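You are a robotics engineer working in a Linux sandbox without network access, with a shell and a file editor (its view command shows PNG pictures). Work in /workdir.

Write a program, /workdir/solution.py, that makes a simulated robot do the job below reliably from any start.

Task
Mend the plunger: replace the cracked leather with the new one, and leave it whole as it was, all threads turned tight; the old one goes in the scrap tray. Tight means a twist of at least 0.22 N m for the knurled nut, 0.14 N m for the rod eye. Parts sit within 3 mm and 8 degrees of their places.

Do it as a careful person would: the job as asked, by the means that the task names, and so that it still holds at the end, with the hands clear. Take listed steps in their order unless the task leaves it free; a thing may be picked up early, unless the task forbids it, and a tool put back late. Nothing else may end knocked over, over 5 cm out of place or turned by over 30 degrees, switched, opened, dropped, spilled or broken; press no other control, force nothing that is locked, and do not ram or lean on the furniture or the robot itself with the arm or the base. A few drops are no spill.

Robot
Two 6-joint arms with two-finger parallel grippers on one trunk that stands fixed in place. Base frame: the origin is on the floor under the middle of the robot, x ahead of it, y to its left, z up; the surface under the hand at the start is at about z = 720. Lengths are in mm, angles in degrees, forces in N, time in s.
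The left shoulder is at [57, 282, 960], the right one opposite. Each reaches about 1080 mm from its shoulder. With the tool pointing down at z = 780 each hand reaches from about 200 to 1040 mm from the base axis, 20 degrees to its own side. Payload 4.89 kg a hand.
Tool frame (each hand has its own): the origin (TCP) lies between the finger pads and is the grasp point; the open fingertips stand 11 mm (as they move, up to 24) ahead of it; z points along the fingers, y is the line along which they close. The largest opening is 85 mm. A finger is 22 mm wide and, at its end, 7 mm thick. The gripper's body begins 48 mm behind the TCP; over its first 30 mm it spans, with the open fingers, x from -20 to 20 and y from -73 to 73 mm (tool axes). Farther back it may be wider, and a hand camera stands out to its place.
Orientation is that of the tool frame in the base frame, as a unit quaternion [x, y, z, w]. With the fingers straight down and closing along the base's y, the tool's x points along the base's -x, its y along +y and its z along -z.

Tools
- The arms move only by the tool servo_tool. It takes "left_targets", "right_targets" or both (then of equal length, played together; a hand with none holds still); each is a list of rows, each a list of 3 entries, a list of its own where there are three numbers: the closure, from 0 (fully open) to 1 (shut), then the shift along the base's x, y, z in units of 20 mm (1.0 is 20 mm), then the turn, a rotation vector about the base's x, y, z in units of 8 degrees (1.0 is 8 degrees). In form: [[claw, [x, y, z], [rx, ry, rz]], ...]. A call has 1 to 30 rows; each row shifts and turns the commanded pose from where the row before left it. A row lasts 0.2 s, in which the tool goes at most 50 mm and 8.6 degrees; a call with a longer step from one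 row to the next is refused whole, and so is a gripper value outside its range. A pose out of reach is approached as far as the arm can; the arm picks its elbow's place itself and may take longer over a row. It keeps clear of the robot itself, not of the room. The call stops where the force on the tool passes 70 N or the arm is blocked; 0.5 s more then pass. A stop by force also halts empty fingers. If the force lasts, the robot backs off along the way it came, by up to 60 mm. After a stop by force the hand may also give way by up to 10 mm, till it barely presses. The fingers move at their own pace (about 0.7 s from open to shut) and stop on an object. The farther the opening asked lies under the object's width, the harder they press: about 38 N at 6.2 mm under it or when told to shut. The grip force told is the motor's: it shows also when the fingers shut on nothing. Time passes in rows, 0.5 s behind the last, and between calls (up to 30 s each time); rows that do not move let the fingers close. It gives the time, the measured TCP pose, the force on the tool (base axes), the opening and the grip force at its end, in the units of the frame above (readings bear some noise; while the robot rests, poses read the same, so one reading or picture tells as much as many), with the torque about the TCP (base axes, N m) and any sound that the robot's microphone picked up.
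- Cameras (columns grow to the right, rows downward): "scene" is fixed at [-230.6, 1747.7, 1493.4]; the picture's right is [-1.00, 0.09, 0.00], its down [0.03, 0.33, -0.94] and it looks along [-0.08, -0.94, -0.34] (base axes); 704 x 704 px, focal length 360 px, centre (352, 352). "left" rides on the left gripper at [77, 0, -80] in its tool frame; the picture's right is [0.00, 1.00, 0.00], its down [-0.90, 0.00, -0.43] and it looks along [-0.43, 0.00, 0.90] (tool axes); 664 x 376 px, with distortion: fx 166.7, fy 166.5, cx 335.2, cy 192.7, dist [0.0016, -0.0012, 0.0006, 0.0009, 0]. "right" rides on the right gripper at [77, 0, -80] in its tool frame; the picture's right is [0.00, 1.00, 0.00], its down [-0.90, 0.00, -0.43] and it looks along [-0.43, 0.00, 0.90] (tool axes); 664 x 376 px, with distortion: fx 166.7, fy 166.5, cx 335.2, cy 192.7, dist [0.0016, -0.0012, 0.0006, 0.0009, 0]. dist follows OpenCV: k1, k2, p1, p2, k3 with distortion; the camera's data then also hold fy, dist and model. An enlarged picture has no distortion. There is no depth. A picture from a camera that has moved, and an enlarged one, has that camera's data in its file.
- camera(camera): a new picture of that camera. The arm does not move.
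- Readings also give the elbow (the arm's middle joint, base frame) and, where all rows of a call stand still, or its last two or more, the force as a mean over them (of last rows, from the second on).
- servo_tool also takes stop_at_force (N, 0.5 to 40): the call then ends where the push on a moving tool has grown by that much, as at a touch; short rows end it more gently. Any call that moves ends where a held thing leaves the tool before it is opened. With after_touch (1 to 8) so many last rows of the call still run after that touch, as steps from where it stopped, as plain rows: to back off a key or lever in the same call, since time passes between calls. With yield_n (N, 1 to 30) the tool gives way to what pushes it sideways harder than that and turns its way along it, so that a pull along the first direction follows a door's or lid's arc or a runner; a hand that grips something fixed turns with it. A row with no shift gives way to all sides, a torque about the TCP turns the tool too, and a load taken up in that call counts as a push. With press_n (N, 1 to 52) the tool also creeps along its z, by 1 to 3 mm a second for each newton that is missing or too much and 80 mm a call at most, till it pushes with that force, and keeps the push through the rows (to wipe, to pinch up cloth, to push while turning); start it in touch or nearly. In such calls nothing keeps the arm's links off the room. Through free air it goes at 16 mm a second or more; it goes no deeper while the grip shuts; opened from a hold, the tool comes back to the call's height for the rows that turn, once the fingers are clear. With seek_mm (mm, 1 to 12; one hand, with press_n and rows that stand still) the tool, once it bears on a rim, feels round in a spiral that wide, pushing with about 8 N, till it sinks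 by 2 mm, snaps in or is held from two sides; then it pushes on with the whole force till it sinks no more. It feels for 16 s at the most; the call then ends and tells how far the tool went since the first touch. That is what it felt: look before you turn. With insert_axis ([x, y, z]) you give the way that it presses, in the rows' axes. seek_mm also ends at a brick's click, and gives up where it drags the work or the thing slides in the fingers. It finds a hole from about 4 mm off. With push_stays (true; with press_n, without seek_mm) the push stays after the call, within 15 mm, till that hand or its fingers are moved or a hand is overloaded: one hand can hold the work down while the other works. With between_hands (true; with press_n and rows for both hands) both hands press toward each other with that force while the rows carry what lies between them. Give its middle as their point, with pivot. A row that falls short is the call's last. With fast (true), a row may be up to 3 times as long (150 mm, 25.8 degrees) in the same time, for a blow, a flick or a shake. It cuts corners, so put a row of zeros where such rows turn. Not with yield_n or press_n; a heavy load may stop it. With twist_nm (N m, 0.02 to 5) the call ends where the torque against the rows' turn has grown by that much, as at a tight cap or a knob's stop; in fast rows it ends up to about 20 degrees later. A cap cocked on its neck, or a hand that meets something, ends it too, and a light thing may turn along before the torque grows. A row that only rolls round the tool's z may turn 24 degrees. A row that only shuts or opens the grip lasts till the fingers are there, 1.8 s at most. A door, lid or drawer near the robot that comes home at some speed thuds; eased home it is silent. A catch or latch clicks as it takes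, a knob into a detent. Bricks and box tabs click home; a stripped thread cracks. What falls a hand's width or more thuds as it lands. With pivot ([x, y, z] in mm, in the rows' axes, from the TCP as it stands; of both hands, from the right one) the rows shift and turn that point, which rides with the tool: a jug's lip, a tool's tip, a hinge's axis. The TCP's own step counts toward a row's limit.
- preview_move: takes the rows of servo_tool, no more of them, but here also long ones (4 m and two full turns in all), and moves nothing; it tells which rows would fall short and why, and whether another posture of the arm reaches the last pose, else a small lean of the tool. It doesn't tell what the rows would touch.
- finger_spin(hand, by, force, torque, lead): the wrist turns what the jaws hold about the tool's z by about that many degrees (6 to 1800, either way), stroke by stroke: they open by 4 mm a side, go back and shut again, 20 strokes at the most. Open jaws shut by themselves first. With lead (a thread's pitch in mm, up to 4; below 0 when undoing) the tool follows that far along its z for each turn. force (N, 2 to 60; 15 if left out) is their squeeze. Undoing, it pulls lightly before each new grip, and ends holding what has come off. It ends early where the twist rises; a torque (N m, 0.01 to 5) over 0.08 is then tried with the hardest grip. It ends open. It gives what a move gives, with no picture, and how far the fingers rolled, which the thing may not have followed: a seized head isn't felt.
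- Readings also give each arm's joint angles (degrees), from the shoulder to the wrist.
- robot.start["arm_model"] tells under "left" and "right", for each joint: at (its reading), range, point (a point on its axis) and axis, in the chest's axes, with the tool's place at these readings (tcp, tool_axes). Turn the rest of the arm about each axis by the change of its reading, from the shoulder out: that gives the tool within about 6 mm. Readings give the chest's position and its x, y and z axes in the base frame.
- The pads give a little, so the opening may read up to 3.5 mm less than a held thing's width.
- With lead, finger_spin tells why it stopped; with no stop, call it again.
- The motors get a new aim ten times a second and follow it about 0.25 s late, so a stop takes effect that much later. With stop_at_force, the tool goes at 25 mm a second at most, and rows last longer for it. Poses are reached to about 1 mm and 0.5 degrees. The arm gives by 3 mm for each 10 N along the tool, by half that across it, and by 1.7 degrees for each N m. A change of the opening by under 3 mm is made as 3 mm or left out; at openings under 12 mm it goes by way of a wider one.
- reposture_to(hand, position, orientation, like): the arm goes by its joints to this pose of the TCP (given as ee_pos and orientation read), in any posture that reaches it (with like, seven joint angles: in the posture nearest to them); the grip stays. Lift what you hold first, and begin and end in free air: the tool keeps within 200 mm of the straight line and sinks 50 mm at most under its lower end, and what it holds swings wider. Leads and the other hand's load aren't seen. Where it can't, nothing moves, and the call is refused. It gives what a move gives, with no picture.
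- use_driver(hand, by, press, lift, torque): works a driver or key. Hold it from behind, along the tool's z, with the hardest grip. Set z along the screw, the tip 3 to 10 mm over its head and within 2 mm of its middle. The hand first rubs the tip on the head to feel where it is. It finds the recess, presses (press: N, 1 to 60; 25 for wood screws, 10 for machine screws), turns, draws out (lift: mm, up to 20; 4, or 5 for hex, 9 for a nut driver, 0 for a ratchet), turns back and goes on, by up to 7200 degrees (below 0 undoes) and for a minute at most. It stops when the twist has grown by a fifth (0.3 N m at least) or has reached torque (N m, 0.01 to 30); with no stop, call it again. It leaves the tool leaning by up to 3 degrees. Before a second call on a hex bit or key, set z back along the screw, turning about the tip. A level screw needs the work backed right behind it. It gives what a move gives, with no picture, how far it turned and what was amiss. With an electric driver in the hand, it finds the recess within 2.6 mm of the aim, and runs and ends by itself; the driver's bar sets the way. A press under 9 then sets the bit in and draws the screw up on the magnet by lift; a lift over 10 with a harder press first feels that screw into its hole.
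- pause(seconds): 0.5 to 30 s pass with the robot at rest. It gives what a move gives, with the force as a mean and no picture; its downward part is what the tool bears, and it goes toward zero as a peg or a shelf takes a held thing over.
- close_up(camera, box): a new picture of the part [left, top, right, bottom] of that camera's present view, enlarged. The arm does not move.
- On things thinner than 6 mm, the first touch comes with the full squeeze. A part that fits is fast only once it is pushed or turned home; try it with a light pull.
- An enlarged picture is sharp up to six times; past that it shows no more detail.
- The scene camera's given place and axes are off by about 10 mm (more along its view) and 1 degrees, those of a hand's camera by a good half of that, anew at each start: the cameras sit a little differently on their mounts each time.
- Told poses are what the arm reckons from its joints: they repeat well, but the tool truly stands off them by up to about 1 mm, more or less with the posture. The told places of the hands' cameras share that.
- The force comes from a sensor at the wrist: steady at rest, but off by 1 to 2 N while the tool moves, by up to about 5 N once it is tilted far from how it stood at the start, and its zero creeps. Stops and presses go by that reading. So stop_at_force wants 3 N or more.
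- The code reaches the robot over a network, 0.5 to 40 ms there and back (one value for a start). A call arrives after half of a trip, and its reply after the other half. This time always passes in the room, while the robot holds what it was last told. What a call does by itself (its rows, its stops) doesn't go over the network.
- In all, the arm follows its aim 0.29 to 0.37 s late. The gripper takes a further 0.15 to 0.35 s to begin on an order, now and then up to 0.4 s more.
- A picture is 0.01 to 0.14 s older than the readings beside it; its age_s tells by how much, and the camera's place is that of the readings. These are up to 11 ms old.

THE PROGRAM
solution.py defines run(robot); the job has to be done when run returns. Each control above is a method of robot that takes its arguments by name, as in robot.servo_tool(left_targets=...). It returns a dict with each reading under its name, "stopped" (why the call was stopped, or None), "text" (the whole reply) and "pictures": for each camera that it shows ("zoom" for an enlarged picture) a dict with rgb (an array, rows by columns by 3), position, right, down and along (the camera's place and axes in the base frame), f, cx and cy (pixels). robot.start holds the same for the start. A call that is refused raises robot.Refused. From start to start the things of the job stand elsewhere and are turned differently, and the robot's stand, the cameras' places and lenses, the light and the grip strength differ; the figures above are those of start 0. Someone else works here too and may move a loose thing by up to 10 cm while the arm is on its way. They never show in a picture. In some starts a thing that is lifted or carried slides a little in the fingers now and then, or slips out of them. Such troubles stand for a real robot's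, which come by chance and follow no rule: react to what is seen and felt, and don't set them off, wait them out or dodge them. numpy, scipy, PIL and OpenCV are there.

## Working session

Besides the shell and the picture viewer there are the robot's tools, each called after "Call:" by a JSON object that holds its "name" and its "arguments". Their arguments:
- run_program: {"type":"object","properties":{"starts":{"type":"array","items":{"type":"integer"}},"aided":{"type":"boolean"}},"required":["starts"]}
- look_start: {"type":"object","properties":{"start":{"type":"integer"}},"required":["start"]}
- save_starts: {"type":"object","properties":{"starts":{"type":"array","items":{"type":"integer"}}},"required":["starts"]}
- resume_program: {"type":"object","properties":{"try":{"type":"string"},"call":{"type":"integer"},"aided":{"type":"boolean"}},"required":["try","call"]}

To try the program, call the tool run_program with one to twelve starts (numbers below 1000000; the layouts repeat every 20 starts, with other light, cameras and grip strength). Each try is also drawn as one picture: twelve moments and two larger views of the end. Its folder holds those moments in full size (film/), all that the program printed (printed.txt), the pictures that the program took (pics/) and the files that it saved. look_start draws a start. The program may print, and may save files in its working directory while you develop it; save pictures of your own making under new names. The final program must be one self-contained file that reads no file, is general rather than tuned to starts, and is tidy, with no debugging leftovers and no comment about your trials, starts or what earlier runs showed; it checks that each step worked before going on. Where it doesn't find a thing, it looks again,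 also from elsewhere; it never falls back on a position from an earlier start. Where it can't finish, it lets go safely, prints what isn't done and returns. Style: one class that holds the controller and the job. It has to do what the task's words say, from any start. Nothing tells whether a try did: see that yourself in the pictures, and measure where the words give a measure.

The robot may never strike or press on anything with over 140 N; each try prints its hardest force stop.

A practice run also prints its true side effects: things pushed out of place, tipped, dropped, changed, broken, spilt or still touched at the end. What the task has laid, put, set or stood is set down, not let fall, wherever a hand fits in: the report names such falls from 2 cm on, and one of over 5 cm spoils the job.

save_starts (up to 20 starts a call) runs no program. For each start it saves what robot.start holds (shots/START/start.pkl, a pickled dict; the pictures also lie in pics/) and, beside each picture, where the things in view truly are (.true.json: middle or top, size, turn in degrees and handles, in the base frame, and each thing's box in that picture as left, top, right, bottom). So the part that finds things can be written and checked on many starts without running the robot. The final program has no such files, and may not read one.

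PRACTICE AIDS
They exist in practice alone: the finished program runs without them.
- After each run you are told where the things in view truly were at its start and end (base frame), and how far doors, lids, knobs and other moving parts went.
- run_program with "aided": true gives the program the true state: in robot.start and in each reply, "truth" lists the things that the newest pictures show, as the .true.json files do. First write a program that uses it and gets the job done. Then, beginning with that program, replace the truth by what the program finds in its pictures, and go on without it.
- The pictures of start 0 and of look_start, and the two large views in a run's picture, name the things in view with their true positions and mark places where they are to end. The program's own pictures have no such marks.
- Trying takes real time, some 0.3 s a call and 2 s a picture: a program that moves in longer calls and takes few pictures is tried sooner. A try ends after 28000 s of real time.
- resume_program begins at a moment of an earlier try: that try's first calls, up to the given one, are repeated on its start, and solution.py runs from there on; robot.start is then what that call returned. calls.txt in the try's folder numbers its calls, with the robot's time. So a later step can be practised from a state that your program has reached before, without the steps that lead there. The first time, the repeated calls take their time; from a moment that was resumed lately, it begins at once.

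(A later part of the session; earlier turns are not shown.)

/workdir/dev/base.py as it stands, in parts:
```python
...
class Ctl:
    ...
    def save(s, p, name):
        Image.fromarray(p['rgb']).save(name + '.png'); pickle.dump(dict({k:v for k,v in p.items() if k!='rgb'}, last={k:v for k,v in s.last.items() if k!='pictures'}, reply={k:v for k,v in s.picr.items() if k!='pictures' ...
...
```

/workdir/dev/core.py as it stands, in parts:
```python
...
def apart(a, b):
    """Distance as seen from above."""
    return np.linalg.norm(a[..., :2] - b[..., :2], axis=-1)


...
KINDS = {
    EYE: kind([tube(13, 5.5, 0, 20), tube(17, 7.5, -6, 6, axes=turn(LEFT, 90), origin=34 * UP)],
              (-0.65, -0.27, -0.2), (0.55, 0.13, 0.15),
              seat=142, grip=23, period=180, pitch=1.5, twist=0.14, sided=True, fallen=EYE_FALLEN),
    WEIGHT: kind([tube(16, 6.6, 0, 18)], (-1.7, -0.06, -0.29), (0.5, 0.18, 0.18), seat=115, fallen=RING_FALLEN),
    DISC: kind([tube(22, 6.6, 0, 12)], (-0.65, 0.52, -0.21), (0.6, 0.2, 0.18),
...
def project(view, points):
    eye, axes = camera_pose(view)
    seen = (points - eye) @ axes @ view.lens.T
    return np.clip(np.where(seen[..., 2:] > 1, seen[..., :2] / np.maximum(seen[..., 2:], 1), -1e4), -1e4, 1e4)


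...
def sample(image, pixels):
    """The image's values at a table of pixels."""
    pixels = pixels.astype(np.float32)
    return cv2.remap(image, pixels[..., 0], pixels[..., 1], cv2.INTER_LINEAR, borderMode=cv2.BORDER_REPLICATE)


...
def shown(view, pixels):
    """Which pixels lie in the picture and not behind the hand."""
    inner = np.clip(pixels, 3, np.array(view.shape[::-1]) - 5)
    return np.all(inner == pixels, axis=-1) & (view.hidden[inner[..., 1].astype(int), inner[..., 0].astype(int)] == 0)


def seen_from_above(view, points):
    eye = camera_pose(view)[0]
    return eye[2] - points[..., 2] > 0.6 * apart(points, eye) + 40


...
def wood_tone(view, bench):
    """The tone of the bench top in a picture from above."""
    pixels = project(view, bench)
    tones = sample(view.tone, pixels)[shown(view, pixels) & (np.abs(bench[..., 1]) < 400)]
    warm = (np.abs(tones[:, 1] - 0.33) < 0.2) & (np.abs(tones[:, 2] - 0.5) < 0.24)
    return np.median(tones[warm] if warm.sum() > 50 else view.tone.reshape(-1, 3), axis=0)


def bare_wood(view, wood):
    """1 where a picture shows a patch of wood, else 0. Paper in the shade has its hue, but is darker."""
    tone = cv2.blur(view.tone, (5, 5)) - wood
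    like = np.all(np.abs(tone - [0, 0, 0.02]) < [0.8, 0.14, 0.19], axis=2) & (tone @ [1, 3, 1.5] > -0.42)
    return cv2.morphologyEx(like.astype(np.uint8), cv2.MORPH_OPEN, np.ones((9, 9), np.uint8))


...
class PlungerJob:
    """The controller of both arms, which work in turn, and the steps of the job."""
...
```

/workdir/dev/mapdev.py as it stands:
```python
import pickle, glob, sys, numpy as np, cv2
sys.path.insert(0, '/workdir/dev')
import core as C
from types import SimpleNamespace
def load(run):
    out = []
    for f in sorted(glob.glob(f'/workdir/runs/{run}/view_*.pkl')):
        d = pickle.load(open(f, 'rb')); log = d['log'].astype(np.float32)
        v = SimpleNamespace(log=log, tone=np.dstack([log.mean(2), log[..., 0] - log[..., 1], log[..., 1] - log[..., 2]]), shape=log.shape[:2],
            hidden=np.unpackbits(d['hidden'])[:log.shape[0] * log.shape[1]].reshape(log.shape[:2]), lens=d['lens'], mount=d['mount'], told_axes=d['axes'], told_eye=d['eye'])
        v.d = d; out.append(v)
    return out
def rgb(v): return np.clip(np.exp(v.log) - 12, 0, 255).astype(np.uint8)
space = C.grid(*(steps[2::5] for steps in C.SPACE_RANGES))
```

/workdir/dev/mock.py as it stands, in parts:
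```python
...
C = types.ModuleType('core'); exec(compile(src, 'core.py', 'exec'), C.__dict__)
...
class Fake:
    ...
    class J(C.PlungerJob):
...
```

View /tmp/map1.png

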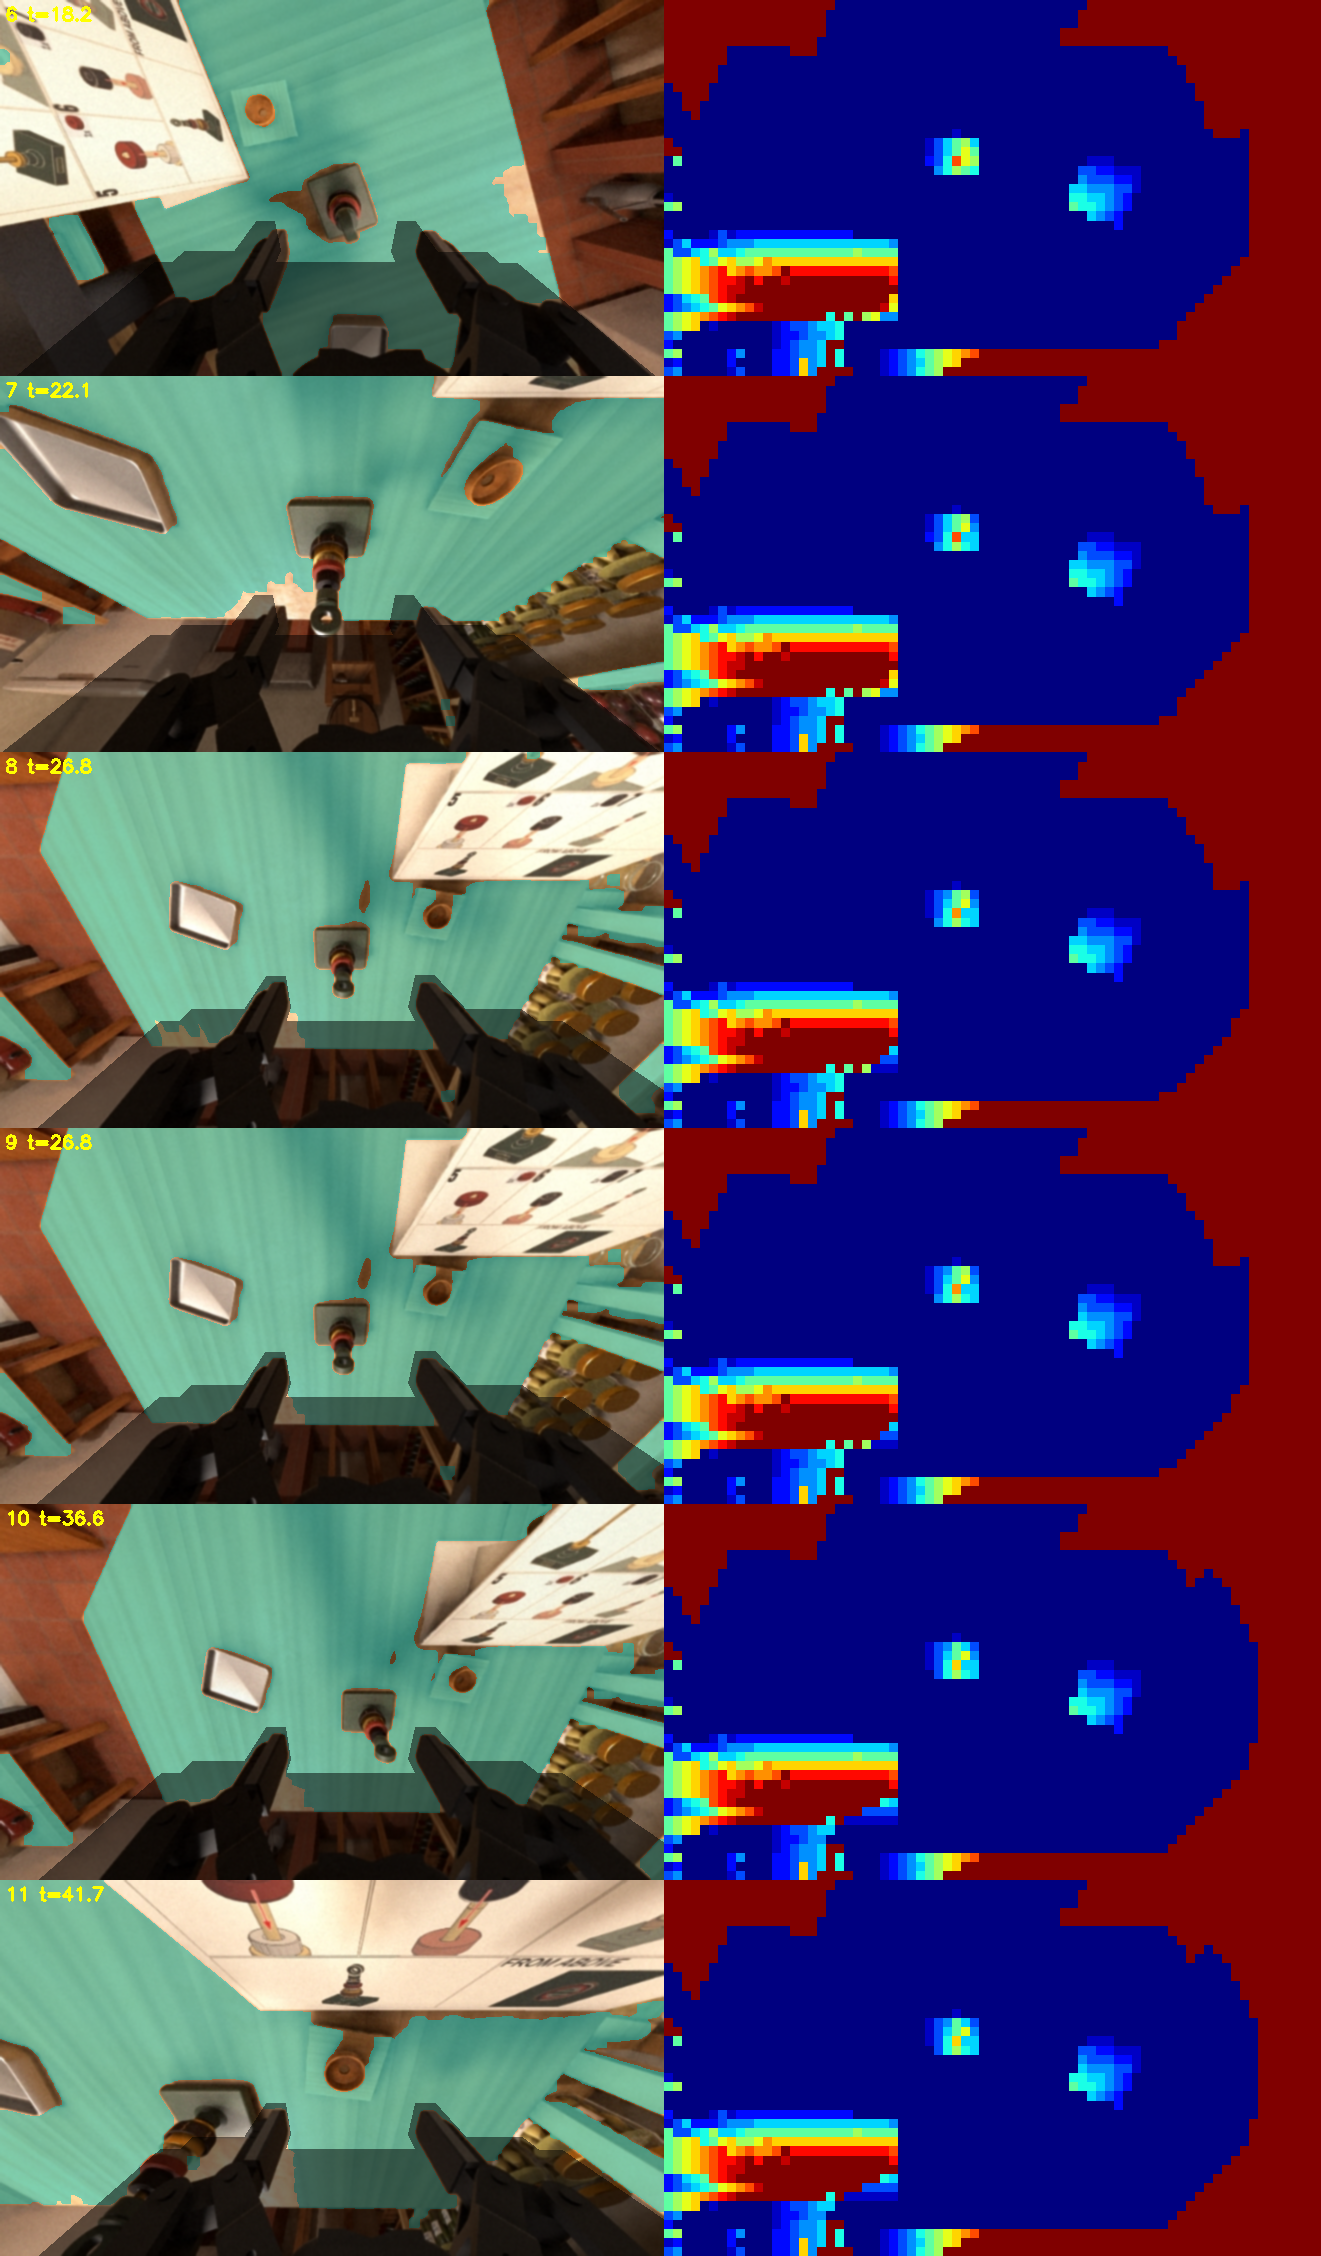

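View /tmp/map.png

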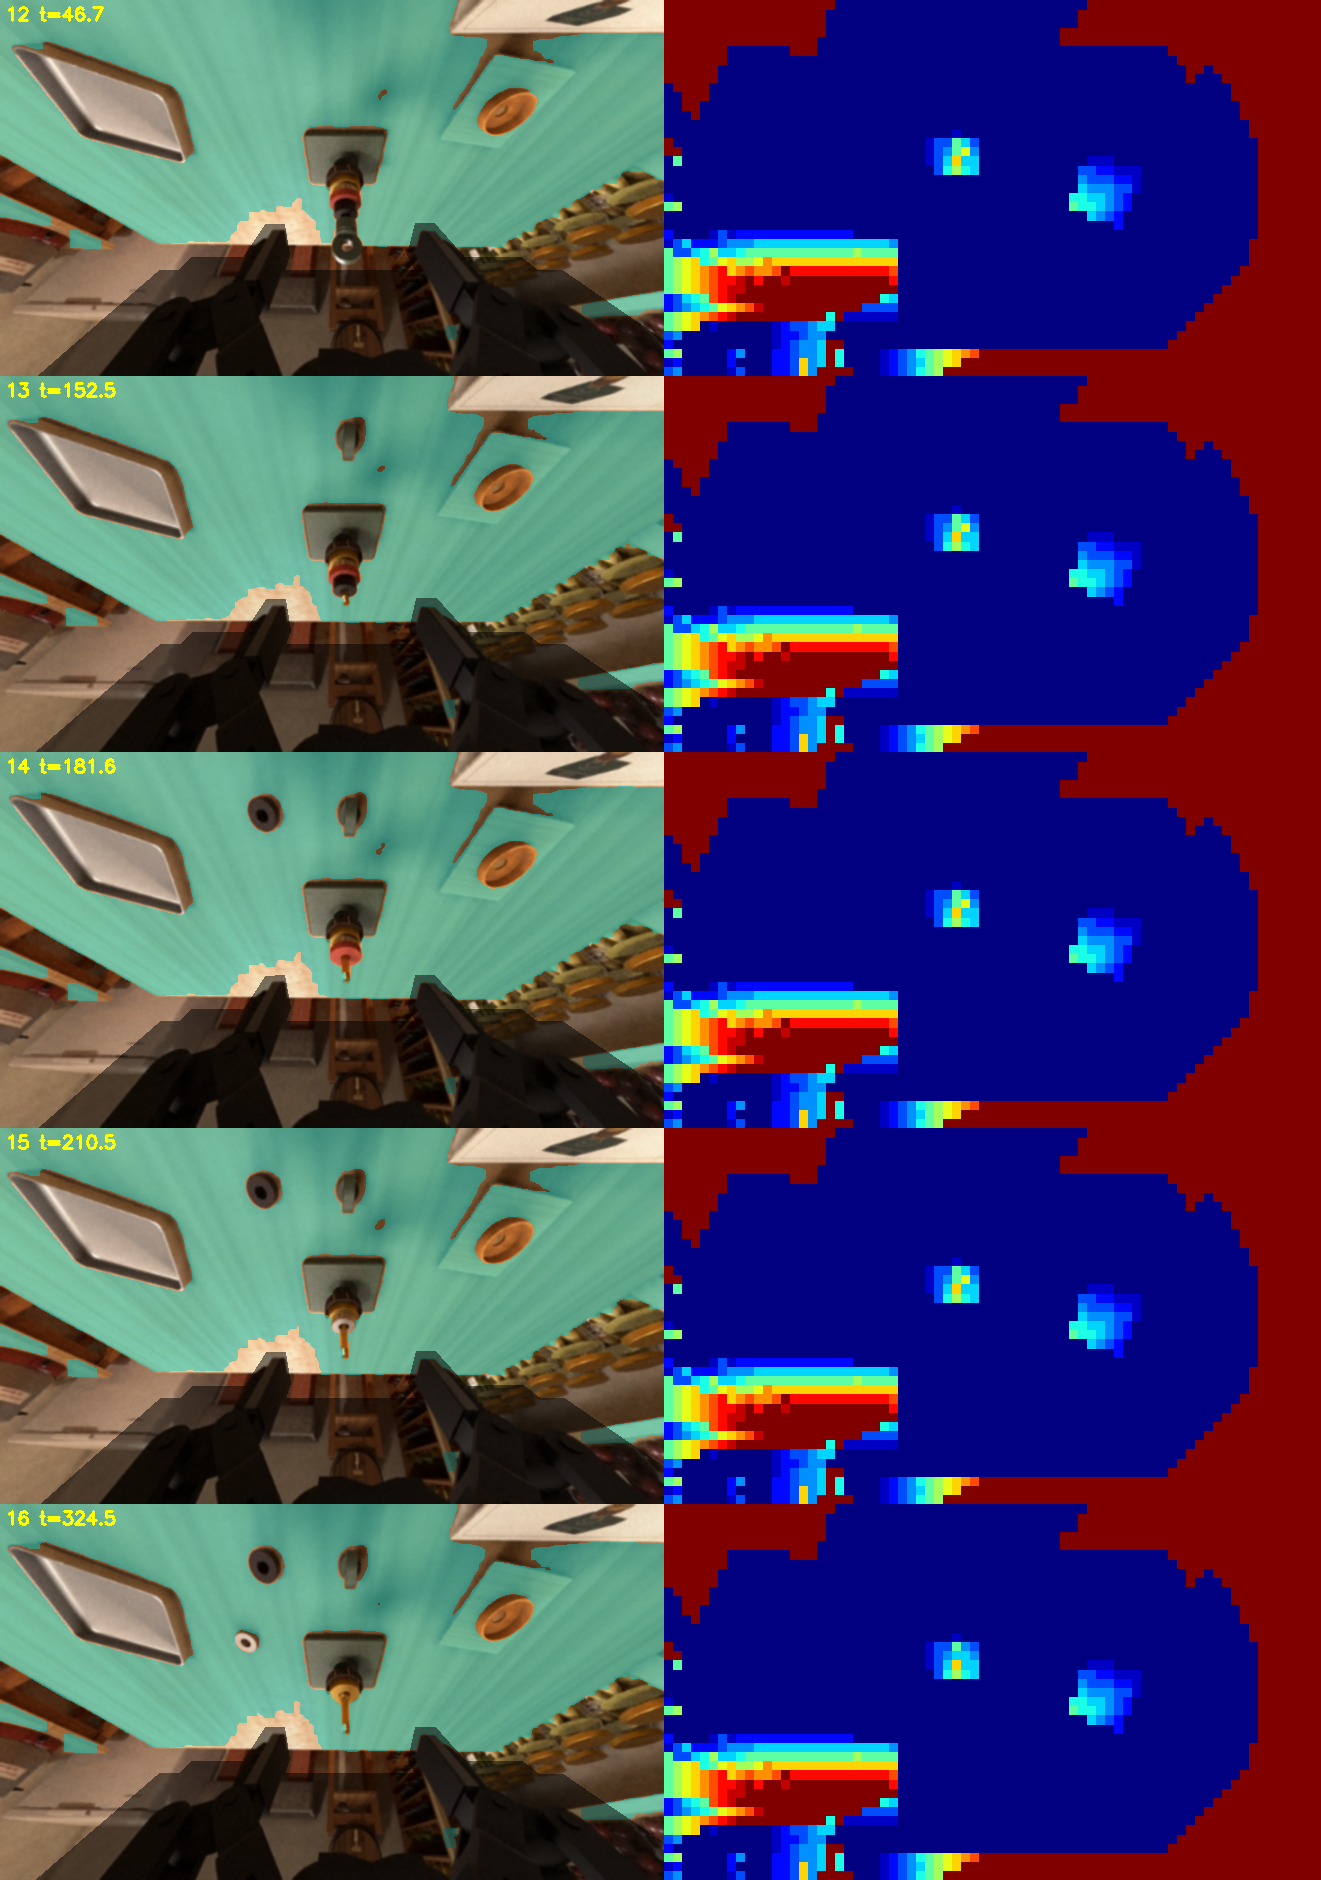

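```bash
cd /workdir && python3 - <<'EOF'
import json
for s in (3,14,0):
    for c in ('left','right','scene'):
        for t in json.load(open(f'shots/{s}/pics/000_{c}.true.json'))['things']:
            if 'leaflet' in t['name']: print(s,c,t)
EOF
cat > dev/t21.py <<'EOF'
import sys; sys.path.insert(0, '/workdir/dev')
from mapdev import *
for run in sorted(glob.glob('/workdir/runs/028_*')):
    run = run.split('/')[-1]; V = load(run)
    empty = np.zeros(space.shape[:3], bool)
    for k, v in enumerate(V):
        wood = C.wood_tone(v, space[:, :, 0]); m = C.bare_wood(v, wood)
        px = C.project(v, space.reshape(-1, space.shape[2], 3))
        w = (C.sample(m, px) > 0) & C.shown(v, px)
        empty |= w.reshape(empty.shape) & C.seen_from_above(v, space)
    solid = np.logical_and.accumulate(~empty, axis=2); h = solid.sum(2)
    L = V[-1].d['truth'].get('pump leaflet'); print(run, L and (L['centre'], L['size']), np.round(V[-1].mount, 3))
    if not L: continue
    c = L['centre']; xs = np.abs(space[:, 0, 0, 0] - c[0]) < 150; ys = np.abs(space[0, :, 0, 1] - c[1] + np.sign(c[1]) * 130) < 140
    print('      ', ' '.join('%4d' % y for y in space[0, ys, 0, 1]))
    for i in np.flatnonzero(xs): print('  %4d' % space[i, 0, 0, 0], ' '.join('%4s' % (a or '.') for a in h[i, ys]))
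EOF
python3 dev/t21.py
```

```text
3 left {'name': 'pump leaflet', 'centre': [503.0, 374.0, 853.0], 'size': [420.0, 193.0, 265.0], 'yaw': 89.0, 'tilt': 0, 'foot_top_z': [720.0, 985.0], 'box': [256, 84, 628, 165]}
3 right {'name': 'pump leaflet', 'centre': [503.0, 374.0, 853.0], 'size': [420.0, 193.0, 265.0], 'yaw': 89.0, 'tilt': 0, 'foot_top_z': [720.0, 985.0], 'box': [449, 84, 687, 167]}
3 scene {'name': 'pump leaflet', 'centre': [503.0, 374.0, 853.0], 'size': [420.0, 193.0, 265.0], 'yaw': 89.0, 'tilt': 0, 'foot_top_z': [720.0, 985.0], 'box': [104, 242, 183, 322]}
14 left {'name': 'pump leaflet', 'centre': [490.0, 390.0, 853.0], 'size': [420.0, 193.0, 265.0], 'yaw': 90.0, 'tilt': 0, 'foot_top_z': [720.0, 985.0], 'box': [309, 92, 649, 167]}
14 right {'name': 'pump leaflet', 'centre': [490.0, 390.0, 853.0], 'size': [420.0, 193.0, 265.0], 'yaw': 90.0, 'tilt': 0, 'foot_top_z': [720.0, 985.0], 'box': [477, 87, 687, 168]}
14 scene {'name': 'pump leaflet', 'centre': [490.0, 390.0, 853.0], 'size': [420.0, 193.0, 265.0], 'yaw': 90.0, 'tilt': 0, 'foot_top_z': [720.0, 985.0], 'box': [119, 208, 198, 292]}
028_start443 ([503.0, 374.0, 853.0], [420.0, 193.0, 265.0]) [ 6.251e+00 -1.242e+00 -5.420e+00 -5.000e-03 -2.000e-03 -4.000e-03]
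        120  140  160  180  200  220  240  260  280  300  320  340  360  380
   360    .    .    .    .    .    .    .    .    .    .    6   12   10    3
   380    .    .    .    .    .    .    .    .    .    .    5    5    4    3
   400    .    .    .    .    .    .    .    .    .    6    6    5    4    3
   420    .    .    .    1    1    2   14    8    7    7    6   15    5   15
   440    .    .    .    2    5   15   15   15   15   15   15   15   15   15
   460    .    .    .    3   15   15   15   15   15   15   15   15   15   15
   480    .    .    .   13   15   15   15   15   15   15   15   15   15   15
   500    .    .    .   11   14   14   14   14   14   14   14   14   14   15
   520    .    .    .    9   11   11   11   11   11   11   11   11   11   11
   540    .    .    .    8    8    8    8    8    8    8    8    8    8    9
   560    .    .    .    5    5    5    6    6    6    5    5    5    5    5
   580    .    .    .    2    2    2    3    3    3    3    2    2    2    2
   600    .    .    .    .    .    .    .    .    .    .    .    .    .    .
   620    .    .    .    .    .    .    .    .    .    .    .    .    .    .
   640    .    .    .    .    .    .    .    .    .    .    .    .    .    .
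028_start454 ([490.0, 390.0, 853.0], [420.0, 193.0, 265.0]) [-1.200e-02 -1.031e+00 -3.378e+00 -9.000e-03  3.000e-03  4.000e-03]
        140  160  180  200  220  240  260  280  300  320  340  360  380
   360    .    .    .    .    .    .    .    .    .    7    6    4    4
   380    .    .    .    .    .    .    .    .    .    6    5    4    4
   400    .    .    .    1    1    1    7    8    7    6    5    5    4
   420    .    .    .    2    4   10   15   15   15   15   15   15   15
   440    .    .    .    3   15   15   15    1   15   15   15   15   15
   460    .    .    .   15   15   15    2   15   15   15   15   15   15
   480    .    .    .   15   15   15    4   15   15   15   15    8   15
   500    .    .    .   15   15   15    1   15   15   15   15   15   15
   520    .    .    .   12   12   13   13   13   12   12   12   13   13
   540    .    .    .    9    9    9    9    9    9    9    9    9    9
   560    .    .    .    5    5    5    5    5    5    5    5    5    5
   580    .    .    .    1    1    2    2    2    2    1    1    1    1
   600    .    .    .    .    .    .    .    .    .    .    .    .    .
   620    .    .    .    .    .    .    .    .    .    .    .    .    .
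028_start5101 ([962.0, -386.0, 853.0], [420.0, 193.0, 265.0]) [-1.827e+00 -3.494e+00 -6.173e+00  1.000e-03  1.200e-02 -8.000e-03]
       -380 -360 -340 -320 -300 -280 -260 -240 -220 -200 -180 -160 -140 -120
   820    .    .    .    .    .    .    .    .    .    .    .    .    .    .
   840    .    .    .    .    .    .    .    .    .    .    .    .    .    .
   860    .    .    .    .    .    .    .    .    .    .    .    .    .    .
   880   15   15   15   15   15   15   15   15   15   15    .    .    .    .
   900   15   15   15   15   15   15   15   15   15   15    .    .    .    .
   920   15   15   15   15   15   15   15   15   15   15    .    .    .    .
   940   15   15   15   15   15   15   15   15   15   15    .    .    .    .
   960   15   15   15   15   15   15   15   15   15   15    .    .    .    .
   980   15   15   15   15   15   15   15   15   15    4    .    .    .    .
  1000   15   15   15   15   15   15   15   15   15    3    .    .    .    .
  1020   15   15   15   15   15   15   15   15    2    2    .    .    .    .
  1040   15   15   15   15   15   15   15   15    1    1    .    .    .    .
  1060   15   15   15   15   15   15   15    .    .    .    .    .    .    .
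  1080   15   15   15   15   15   15   15    .    .    .    .    .    .    .
028_start5303 ([503.0, 374.0, 853.0], [420.0, 193.0, 265.0]) [-4.120e-01  1.363e+00  7.156e+00 -5.000e-03 -8.000e-03  5.000e-03]
        120  140  160  180  200  220  240  260  280  300  320  340  360  380
   360    .    .    .    .    .    .    .    .    .    .   15   15   15    9
   380    .    .    .    .    .    .    .    .    .    .   15   13   11    9
   400    .    .    .    .    .    .    .    .    .   15   15   13   11    9
   420    .    .    .    1    2    2    4    4    4   15   15   13   11    9
   440    .    .    .    2    4   10   10   10   15   15   15   14   13   11
   460    .    .    .    3   15   15   15   15   15   15   15   15   15   15
   480    .    .    .   15   15   15   15   15   15   15   15   15   15   15
   500    .    .    .   15   15   15   15   15   15   15   15   15   15   15
   520    .    .    .   13   15   15   15   15   15   15   15   15   15   15
   540    .    .    .    9   15   15   15   15   15   15   15   15   15   15
   560    .    .    .    6    6    6    6    6    6   11   11   11   11   11
   580    .    .    .    3    3    3    4    4    4    4    4    4    7    7
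   600    .    .    .    .    .    .    .    .    .    .    .    .    .    .
   620    .    .    .    .    .    .    .    .    .    .    .    .    .    .
   640    .    .    .    .    .    .    .    .    .    .    .    .    .    .
028_start5608 ([959.0, -382.0, 853.0], [420.0, 193.0, 265.0]) [-1.319 -0.473  0.937 -0.003 -0.007  0.011]
       -380 -360 -340 -320 -300 -280 -260 -240 -220 -200 -180 -160 -140 -120
   820    .    .    .    .    .    .    .    .    .    .    .    .    .    .
   840    .    .    .    .    .    .    .    .    .    .    .    .    .    .
   860    .    .    .    .    .    .    .    .    .    .    .    .    .    .
   880   15   15   15   15   15   15   15   15    .    .    .    .    .    .
   900   15   15   15   15   15   15   15   15   15   15   15    .    .    .
   920   15   15   15   15   15   15   15   15   15   15   15    .    .    .
   940   15   15   15   15   15   15   15   15   15   15   15    .    .    .
   960   15   15   15   15   15   15   15   15   15   15   15    .    .    .
   980   15   15   15   15   15   15   15   15   15   15    5    .    .    .
  1000   15   15   15   15   15   15   15   15   15   15    4    .    .    .
  1020   15   15   15   15   15   15   15   15   15    3    3    .    .    .
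  1040   15   15   15   15   15   15   15   15   15    2    2    .    .    .
  1060   15   15   15   15   15   15   15   15    1    1    1    .    .    .
  1080   15   15   15   15   15   15   15   15    .    .    .    .    .    .
028_start5914 ([490.0, 390.0, 853.0], [420.0, 193.0, 265.0]) [-8.710e+00 -3.110e-01  6.314e+00  9.000e-03 -1.300e-02  5.000e-03]
        140  160  180  200  220  240  260  280  300  320  340  360  380
   360    .    .    .    .    .    .    .    .    .    .    .    .    4
   380    .    .    .    .    .    .    .    .    .    .    .    5    5
   400    .    .    .    .    1    1    1    1    1    1   15    6   15
   420    .    .    .    .    3    3    3    3   15   15   15   15   15
   440    .    .    .    .    5    6   15   15   15   15   15   15   15
   460    .    .    .    .   15   15   15   15   15   15   15   15   15
   480    .    .    .    .   13   15   15   15   15   15   15   15   15
   500    .    .    .    .   12   13   13   13   13   13   13   13   13
   520    .    .    .    .   10   10   10   10   10   10   10   10   10
   540    .    .    .    .    7    7    7    7    8    7    7    7    7
   560    .    .    .    .    4    5    5    5    5    5    5    5    5
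   580    .    .    .    .    .    .    .    .    .    2    2    2    2
   600    .    .    .    .    .    .    .    .    .    .    .    .    .
   620    .    .    .    .    .    .    .    .    .    .    .    .    .
028_start7014 ([490.0, 390.0, 853.0], [420.0, 193.0, 265.0]) [-1.891  0.055  4.088 -0.007 -0.007 -0.   ]
        140  160  180  200  220  240  260  280  300  320  340  360  380
   360    .    .    .    .    .    .    .    .    .    .    .    .    4
   380    .    .    .    .    .    .    .    .    .    .    .    5    4
   400    .    .    .    1    1    1    1    1    1    1   13    5   10
   420    .    .    .    2    3    3    4   15   15   15   15   15   15
   440    .    .    .    3    5    6   15   15   15   15   15   15   15
   460    .    .    .    4   15   15   15   15   15   15   15   15   15
   480    .    .    .   14   15   15   15   15   15   15   15    8   15
   500    .    .    .   12   13   13   13   13   10   13   13   13   13
   520    .    .    .   10   10   10   10   10   10   10   10   10   10
   540    .    .    .    6    7    7    7    7    7    7    7    7    7
   560    .    .    .    4    4    4    4    4    4    4    4    4    4
   580    .    .    .    .    1    .    1    1    1    1    1    1    1
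   600    .    .    .    .    .    .    .    .    .    .    .    .    .
   620    .    .    .    .    .    .    .    .    .    .    .    .    .
028_start7103 ([503.0, 374.0, 853.0], [420.0, 193.0, 265.0]) [-3.037  0.479  3.445 -0.005  0.008  0.006]
        120  140  160  180  200  220  240  260  280  300  320  340  360  380
   360    .    .    .    .    .    .    .    .    .    .   15   15   15    3
   380    .    .    .    .    .    .    .    .    .    .    6    5    4    3
   400    .    .    .    .    .    .    .    .    .    4    5    5    4    3
   420    .    .    .    2    2    2    8    8    7    6    6    5    5   15
   440    .    .    .    3    5    9   12   12   12   11   15   15   15   15
   460    .    .    .    4   15   15   15   15   15   15   15   15   15   15
   480    .    .    .   15   15   15   15   15   15   15   15   15   15   15
   500    .    .    .   15   15   15   15   15   15   15   15   15   15   15
   520    .    .    .   10   12   13   15   15   15   15   15   15   15   15
   540    .    .    .    7    9   11   13   15   15   15   15   15   15   15
   560    .    .    .    6    8   10   10   10   11   11   11   11   11   11
   580    .    .    .    4    4    5    4    4    4    5    5    6    6    6
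   600    .    .    .    .    .    .    .    .    .    .    .    .    .    .
   620    .    .    .    .    .    .    .    .    .    .    .    .    .    .
   640    .    .    .    .    .    .    .    .    .    .    .    .    .    .
```

```bash
cd /workdir && sed -n 150,230p dev/mock.py | cut -c1-330; sed -n 260,300p dev/p1_geometry.py; cat > dev/t22.py <<'EOF'
import sys, json; sys.path.insert(0, '/workdir/dev')
from mapdev import *
class R: pass
for s in range(20):
    r = R(); r.start = pickle.load(open(f'/workdir/shots/{s}/start.pkl', 'rb')); J = C.PlungerJob(r); T = {}
    for c in ('left', 'right', 'scene'):
        for t in json.load(open(f'/workdir/shots/{s}/pics/000_{c}.true.json'))['things']: T[t['name']] = t
    fe = int(np.median(J.empty[:, :, 0].argmax(0)))
    print(s, 'front', J.space[fe, 0, 0, 0], 'stand', T['cracked leather']['centre'][:2], 'leaflet', T.get('pump leaflet', {}).get('centre'), 'new', T['new leather']['centre'][:2], 'tray', T['scrap tin']['top'][:2])
EOF
python3 dev/t22.py
```

```text
            ok = (P[..., 2].min(1) > 5) & ((((Q[:, 0] - E) * N).sum(1) < 0) | (not sort))
            U = ((P[..., :2] / np.maximum(P[..., 2:], 1) * f + [cx, cy] + .5) * 2 - .5) * 16; ok &= np.abs(U).max((1, 2)) < 3e6
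            col = np.broadcast_to(col, (len(Q), 3))
            for i in (np.argsort(-np.linalg.norm(P.mean(1), axis=1)) if sort else range(len(Q))):
                if ok[i]: cv2.fillConvexPoly(im, U[i].astype(np.int32), np.clip(col[i] * (sh[i] if sort else 1), 0, 255).tolist(), 8, 4)
        def flat(x0, x1, y0, y1, z, n=1):
            X, Y = np.linspace(x0, x1, n + 1), np.linspace(y0, y1, n + 1)
            return np.array([[[X[i], Y[j], z], [X[i + 1], Y[j], z], [X[i + 1], Y[j + 1], z], [X[i], Y[j + 1], z]] for i in range(n) for j in range(n)])
        draw(flat(330, 1060, s.S[1] - 580, s.S[1] + 580, 720, 20), rgb_of(WOOD), False)
        draw(flat(s.board[0] - 50, s.board[0] + 50, s.board[1] - 50, s.board[1] + 50, 730), rgb_of(WOOD + [.12, 0, 0]), False)
        L = flat(s.leaf[0] - 96, s.leaf[0] + 96, s.leaf[1] - 210, s.leaf[1] + 210, 721, 8); draw(L, (225, 215, 200), False)
        L[..., 2] = 853 + s.sg * (L[..., 0] - s.leaf[0]) * 265 / 193; draw(L, (235, 225, 205), False)
        Qs, cs = [], []
        for t in s.th.values():
            for i, Q in enumerate(MESH[t.name]):
                col = rgb_of(WOOD + (C.KINDS[C.FOLLOWER].colour if t.name == C.STAND and i == 2 else t.kind.colour)); Q = Q @ t.axes.T + t.place
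                if t.kind.pieces[i].mesh[0] == 'b': draw(Q[-1:], col * 1.07, False); draw(Q[:-1], col)
                else: Qs.append(Q); cs.append(np.tile(col, (len(Q), 1)))
        draw(np.concatenate(Qs), np.concatenate(cs))
        for lo, hi, _ in C.hand_boxes(s.op[h], s.op[h])[:3]:
            for sd in (-1, 1):
                P = (C.box_corners(lo, hi) * [1, sd, 1] @ s.R[h].T + s.p[h] - E) @ A
                cv2.fillConvexPoly(im, cv2.convexHull(((P[:, :2] / P[:, 2:] * f + [cx, cy]) * 2).astype(np.int32)), (25, 25, 28))
        im = np.clip(cv2.resize(im, (664, 376), interpolation=cv2.INTER_AREA) + s.rng.normal(0, 1, (376, 664, 3)), 0, 255).astype(np.uint8)
        return dict(rgb=im, position=E0, right=A0[:, 0], down=A0[:, 1], along=A0[:, 2], f=f, cx=cx, cy=cy)
    def camera(s, camera):
        K = s.arms[camera].lens; return dict(pictures={camera: s.render(camera, K[0, 0], K[0, 2], K[1, 2])})
    def close_up(s, camera, box):
        K = s.arms[camera].lens; l, t, r, b = box; assert r > l and b > t; k = min(6, 664 / (r - l), 376 / (b - t))
        return dict(pictures=dict(zoom=s.render(camera, K[0, 0] * k, 332 + (K[0, 2] - (l + r) / 2) * k, 188 + (K[1, 2] - (t + b) / 2) * k)))
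    def verdict(s):
        ok = all(C.apart(s.th[n].place, s.S) < 3 and abs(s.th[n].place[2] - 720 - C.KINDS[n].seat) < 2 and C.slant(s.th[n].axes) < 8 for n in (C.NEW, *C.ABOVE_LEATHER))
        ok &= all(s.thread.get(n, 99) < 3 for n in (C.EYE, C.NUT)) and C.apart(C.middle(s.th[C.OLD]), s.th[C.TRAY].place) < 40
        return 'ok' if ok else 'FAILED', 't', round(s.t), 'calls', s.calls, 'pics', s.pics, 'ring', round(C.heading(s.th[C.EYE].axes[:, 0]))
if __name__ == '__main__':
    import time, os
    a = sys.argv[1:]; slip = float(os.environ.get('SLIP', 0)); mv = float(os.environ.get('MOVE', 0))
    class J(C.PlungerJob):
        def plan(s, name, goal):
            p = super().plan(name, goal)
            if os.environ.get('V'): print('%5.0f plan' % s.robot.t, name, goal, p and (p.arm.side, round(p.cost, 2), round(p.bearing), p.tilt, round(p.end)))
            return p
        def match(s, views, guess, reach):
            r = super().match(views, guess, reach)
            if os.environ.get('V') == '2': print('      match', guess.name, round(r, 2), (guess.place - s.robot.th[guess.name].place).round(1), round(C.slant(guess.axes)))
            return r
    for n in a:
        t0 = time.time(); r = Fake(int(n) % 20, int(n), slip, mv); j = J(r); j.mend(); print('START', n, *r.verdict(), 'real', round(time.time() - t0), flush=True)
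    change[:, 5] = (poses[:, 3] - bearing_of(arm, arm.at) - swing) * arm.axes[5, 2]
    for _ in range(12):
        rotation, shift, axes, points = np.tile(np.eye(3), (count, 1, 1)), np.zeros((count, 3)), [], []
        for k in range(6):
            axes.append(rotation @ arm.axes[k])
            points.append(rotation @ arm.points[k] + shift)
            joint = turn(axes[k], change[:, k:k + 1])
            rotation, shift = joint @ rotation, np.einsum("nij,nj->ni", joint, shift - points[k]) + points[k]
        tcp, axes, points = rotation @ arm.tcp + shift, np.stack(axes, 1), np.stack(points, 1)
        twist = Rotation.from_matrix(goal_axes @ (rotation @ arm.tool).transpose(0, 2, 1)).as_rotvec()
        miss = np.c_[poses[:, :3] - tcp, 200 * twist]
        slopes = np.concatenate([np.cross(axes, tcp[:, None] - points), 200 * axes], axis=2)
        step = np.linalg.solve(slopes @ slopes.transpose(0, 2, 1) + 30 * np.eye(6), slopes @ miss[..., None])
        change += np.clip(np.degrees(step[..., 0]), -20, 20)
    spare = np.minimum(arm.at + change - arm.range[:, 0], arm.range[:, 1] - arm.at - change)
    spare[:, 2] -= 12
    spare = np.where(np.linalg.norm(miss, axis=1) < 1, spare.min(1), -1)
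    wrist = tcp + goal_axes[:, :, 2] * ((arm.points[4] - arm.tcp) @ arm.tool[:, 2])
    bends = [points[:, 2], points[:, 3], points[:, 4], wrist, points[:, 5]]
    links = [np.linspace(p, q, n, axis=1)[:, 1:] for p, q, n in zip(bends, bends[1:], (9, 4, 3, 3))]
    return spare, np.concatenate(links, axis=1)

0 front 280.0 stand [650.0, -20.0] leaflet None new [678.0, -242.0] tray [738.0, 315.0]
1 front 320.0 stand [700.0, -70.0] leaflet None new [756.0, -300.0] tray [795.0, 274.0]
2 front 280.0 stand [650.0, -120.0] leaflet [895.0, -419.0, 853.0] new [691.0, -343.0] tray [676.0, 200.0]
3 front 320.0 stand [750.0, 70.0] leaflet [503.0, 374.0, 853.0] new [712.0, 278.0] tray [658.0, -307.0]
4 front 320.0 stand [700.0, -20.0] leaflet None new [733.0, -229.0] tray [791.0, 328.0]
5 front 340.0 stand [700.0, -120.0] leaflet None new [755.0, -313.0] tray [771.0, 197.0]
6 front 280.0 stand [650.0, 30.0] leaflet None new [707.0, -197.0] tray [677.0, 347.0]
7 front 320.0 stand [700.0, -170.0] leaflet None new [745.0, -365.0] tray [752.0, 163.0]
8 front 320.0 stand [700.0, -70.0] leaflet None new [727.0, -262.0] tray [730.0, 280.0]
9 front 280.0 stand [650.0, -120.0] leaflet [894.0, -419.0, 853.0] new [685.0, -351.0] tray [745.0, 237.0]
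10 front 280.0 stand [650.0, -70.0] leaflet None new [705.0, -249.0] tray [747.0, 249.0]
11 front 280.0 stand [650.0, -70.0] leaflet None new [672.0, -253.0] tray [681.0, 242.0]
12 front 280.0 stand [650.0, -70.0] leaflet None new [692.0, -312.0] tray [713.0, 279.0]
13 front 280.0 stand [650.0, -20.0] leaflet None new [688.0, -261.0] tray [688.0, 315.0]
14 front 340.0 stand [750.0, 70.0] leaflet [490.0, 390.0, 853.0] new [665.0, 286.0] tray [670.0, -252.0]
15 front 320.0 stand [700.0, -20.0] leaflet None new [756.0, -266.0] tray [758.0, 285.0]
16 front 280.0 stand [650.0, -70.0] leaflet None new [679.0, -265.0] tray [718.0, 269.0]
17 front 300.0 stand [650.0, -20.0] leaflet None new [675.0, -266.0] tray [731.0, 309.0]
18 front 320.0 stand [700.0, 30.0] leaflet None new [722.0, -160.0] tray [749.0, 363.0]
19 front 280.0 stand [650.0, -120.0] leaflet [906.0, -440.0, 853.0] new [679.0, -354.0] tray [689.0, 215.0]
```

```bash
cd /workdir && cp dev/p3_job.py dev/p3_job.py.bak5 && cp dev/p2_vision.py dev/p2_vision.py.bak5 && cat > dev/t23.py <<'EOF'
import sys; sys.path.insert(0, '/workdir/dev')
from mapdev import *
from scipy.ndimage import maximum_filter
from PIL import Image
def like(view, wood):
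    tone = cv2.blur(view.tone, (5, 5)) - wood
    return (np.all(np.abs(tone - [0, 0, 0.02]) < [0.8, 0.14, 0.19], axis=2) & (tone @ [1, 3, 1.5] > -0.42)).astype(np.uint8)
masks = {'open': lambda l: cv2.morphologyEx(l, cv2.MORPH_OPEN, np.ones((9, 9), np.uint8)), 'erode9': lambda l: cv2.erode(l, np.ones((9, 9), np.uint8))}
rows = []
upto = int(sys.argv[1])
for run in sorted(glob.glob('/workdir/runs/028_*')):
    run = run.split('/')[-1]; V = load(run)[:upto]; tiles = []
    for mname, grow in (('open', 0), ('erode9', 0), ('erode9', 1)):
        empty = np.zeros(space.shape[:3], bool)
        for k, v in enumerate(V):
            m = masks[mname](like(v, C.wood_tone(v, space[:, :, 0])))
            px = C.project(v, space.reshape(-1, space.shape[2], 3))
            empty |= ((C.sample(m, px) > 0) & C.shown(v, px)).reshape(empty.shape) & C.seen_from_above(v, space)
        solid = np.logical_and.accumulate(~empty, axis=2)
        solid[:int(np.median(empty[:, :, 0].argmax(0))) + 3] = False
        known = np.zeros(space.shape[:2], bool)
        for n, (p, a) in V[-1].d['things'].items(): known |= C.apart(space[:, :, 0], p) < C.KINDS[n].size + 25
        solid[known] = False
        if grow: solid = maximum_filter(solid, (3, 3, 1)); solid[known] = False
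        h = solid[:, :, 1:].sum(2)
        hm = cv2.applyColorMap(np.uint8(h * 18), cv2.COLORMAP_JET)[:, :, ::-1].copy(); hm[known] = 90
        hm = cv2.resize(hm[::-1, ::-1], None, fx=6, fy=6, interpolation=cv2.INTER_NEAREST)
        P = lambda x, y: (int((720 - y) / 20 * 6 + 3), int((1080 - x) / 20 * 6 + 3))
        L = load(run)[-1].d['truth'].get('pump leaflet') if not tiles else L
        if L: c = L['centre']; cv2.rectangle(hm, P(c[0] - 96, c[1] - 210), P(c[0] + 96, c[1] + 210), (255, 255, 255), 1)
        cv2.putText(hm, f'{run[9:]} {mname} {grow}', (150, 20), 0, .5, (255, 255, 255), 1); tiles.append(np.pad(hm, ((2, 2), (2, 2), (0, 0))))
    rows.append(np.hstack(tiles))
Image.fromarray(np.vstack(rows)).save('/tmp/map.png')
EOF
python3 dev/t23.py 12
```

```text
(no output)
```

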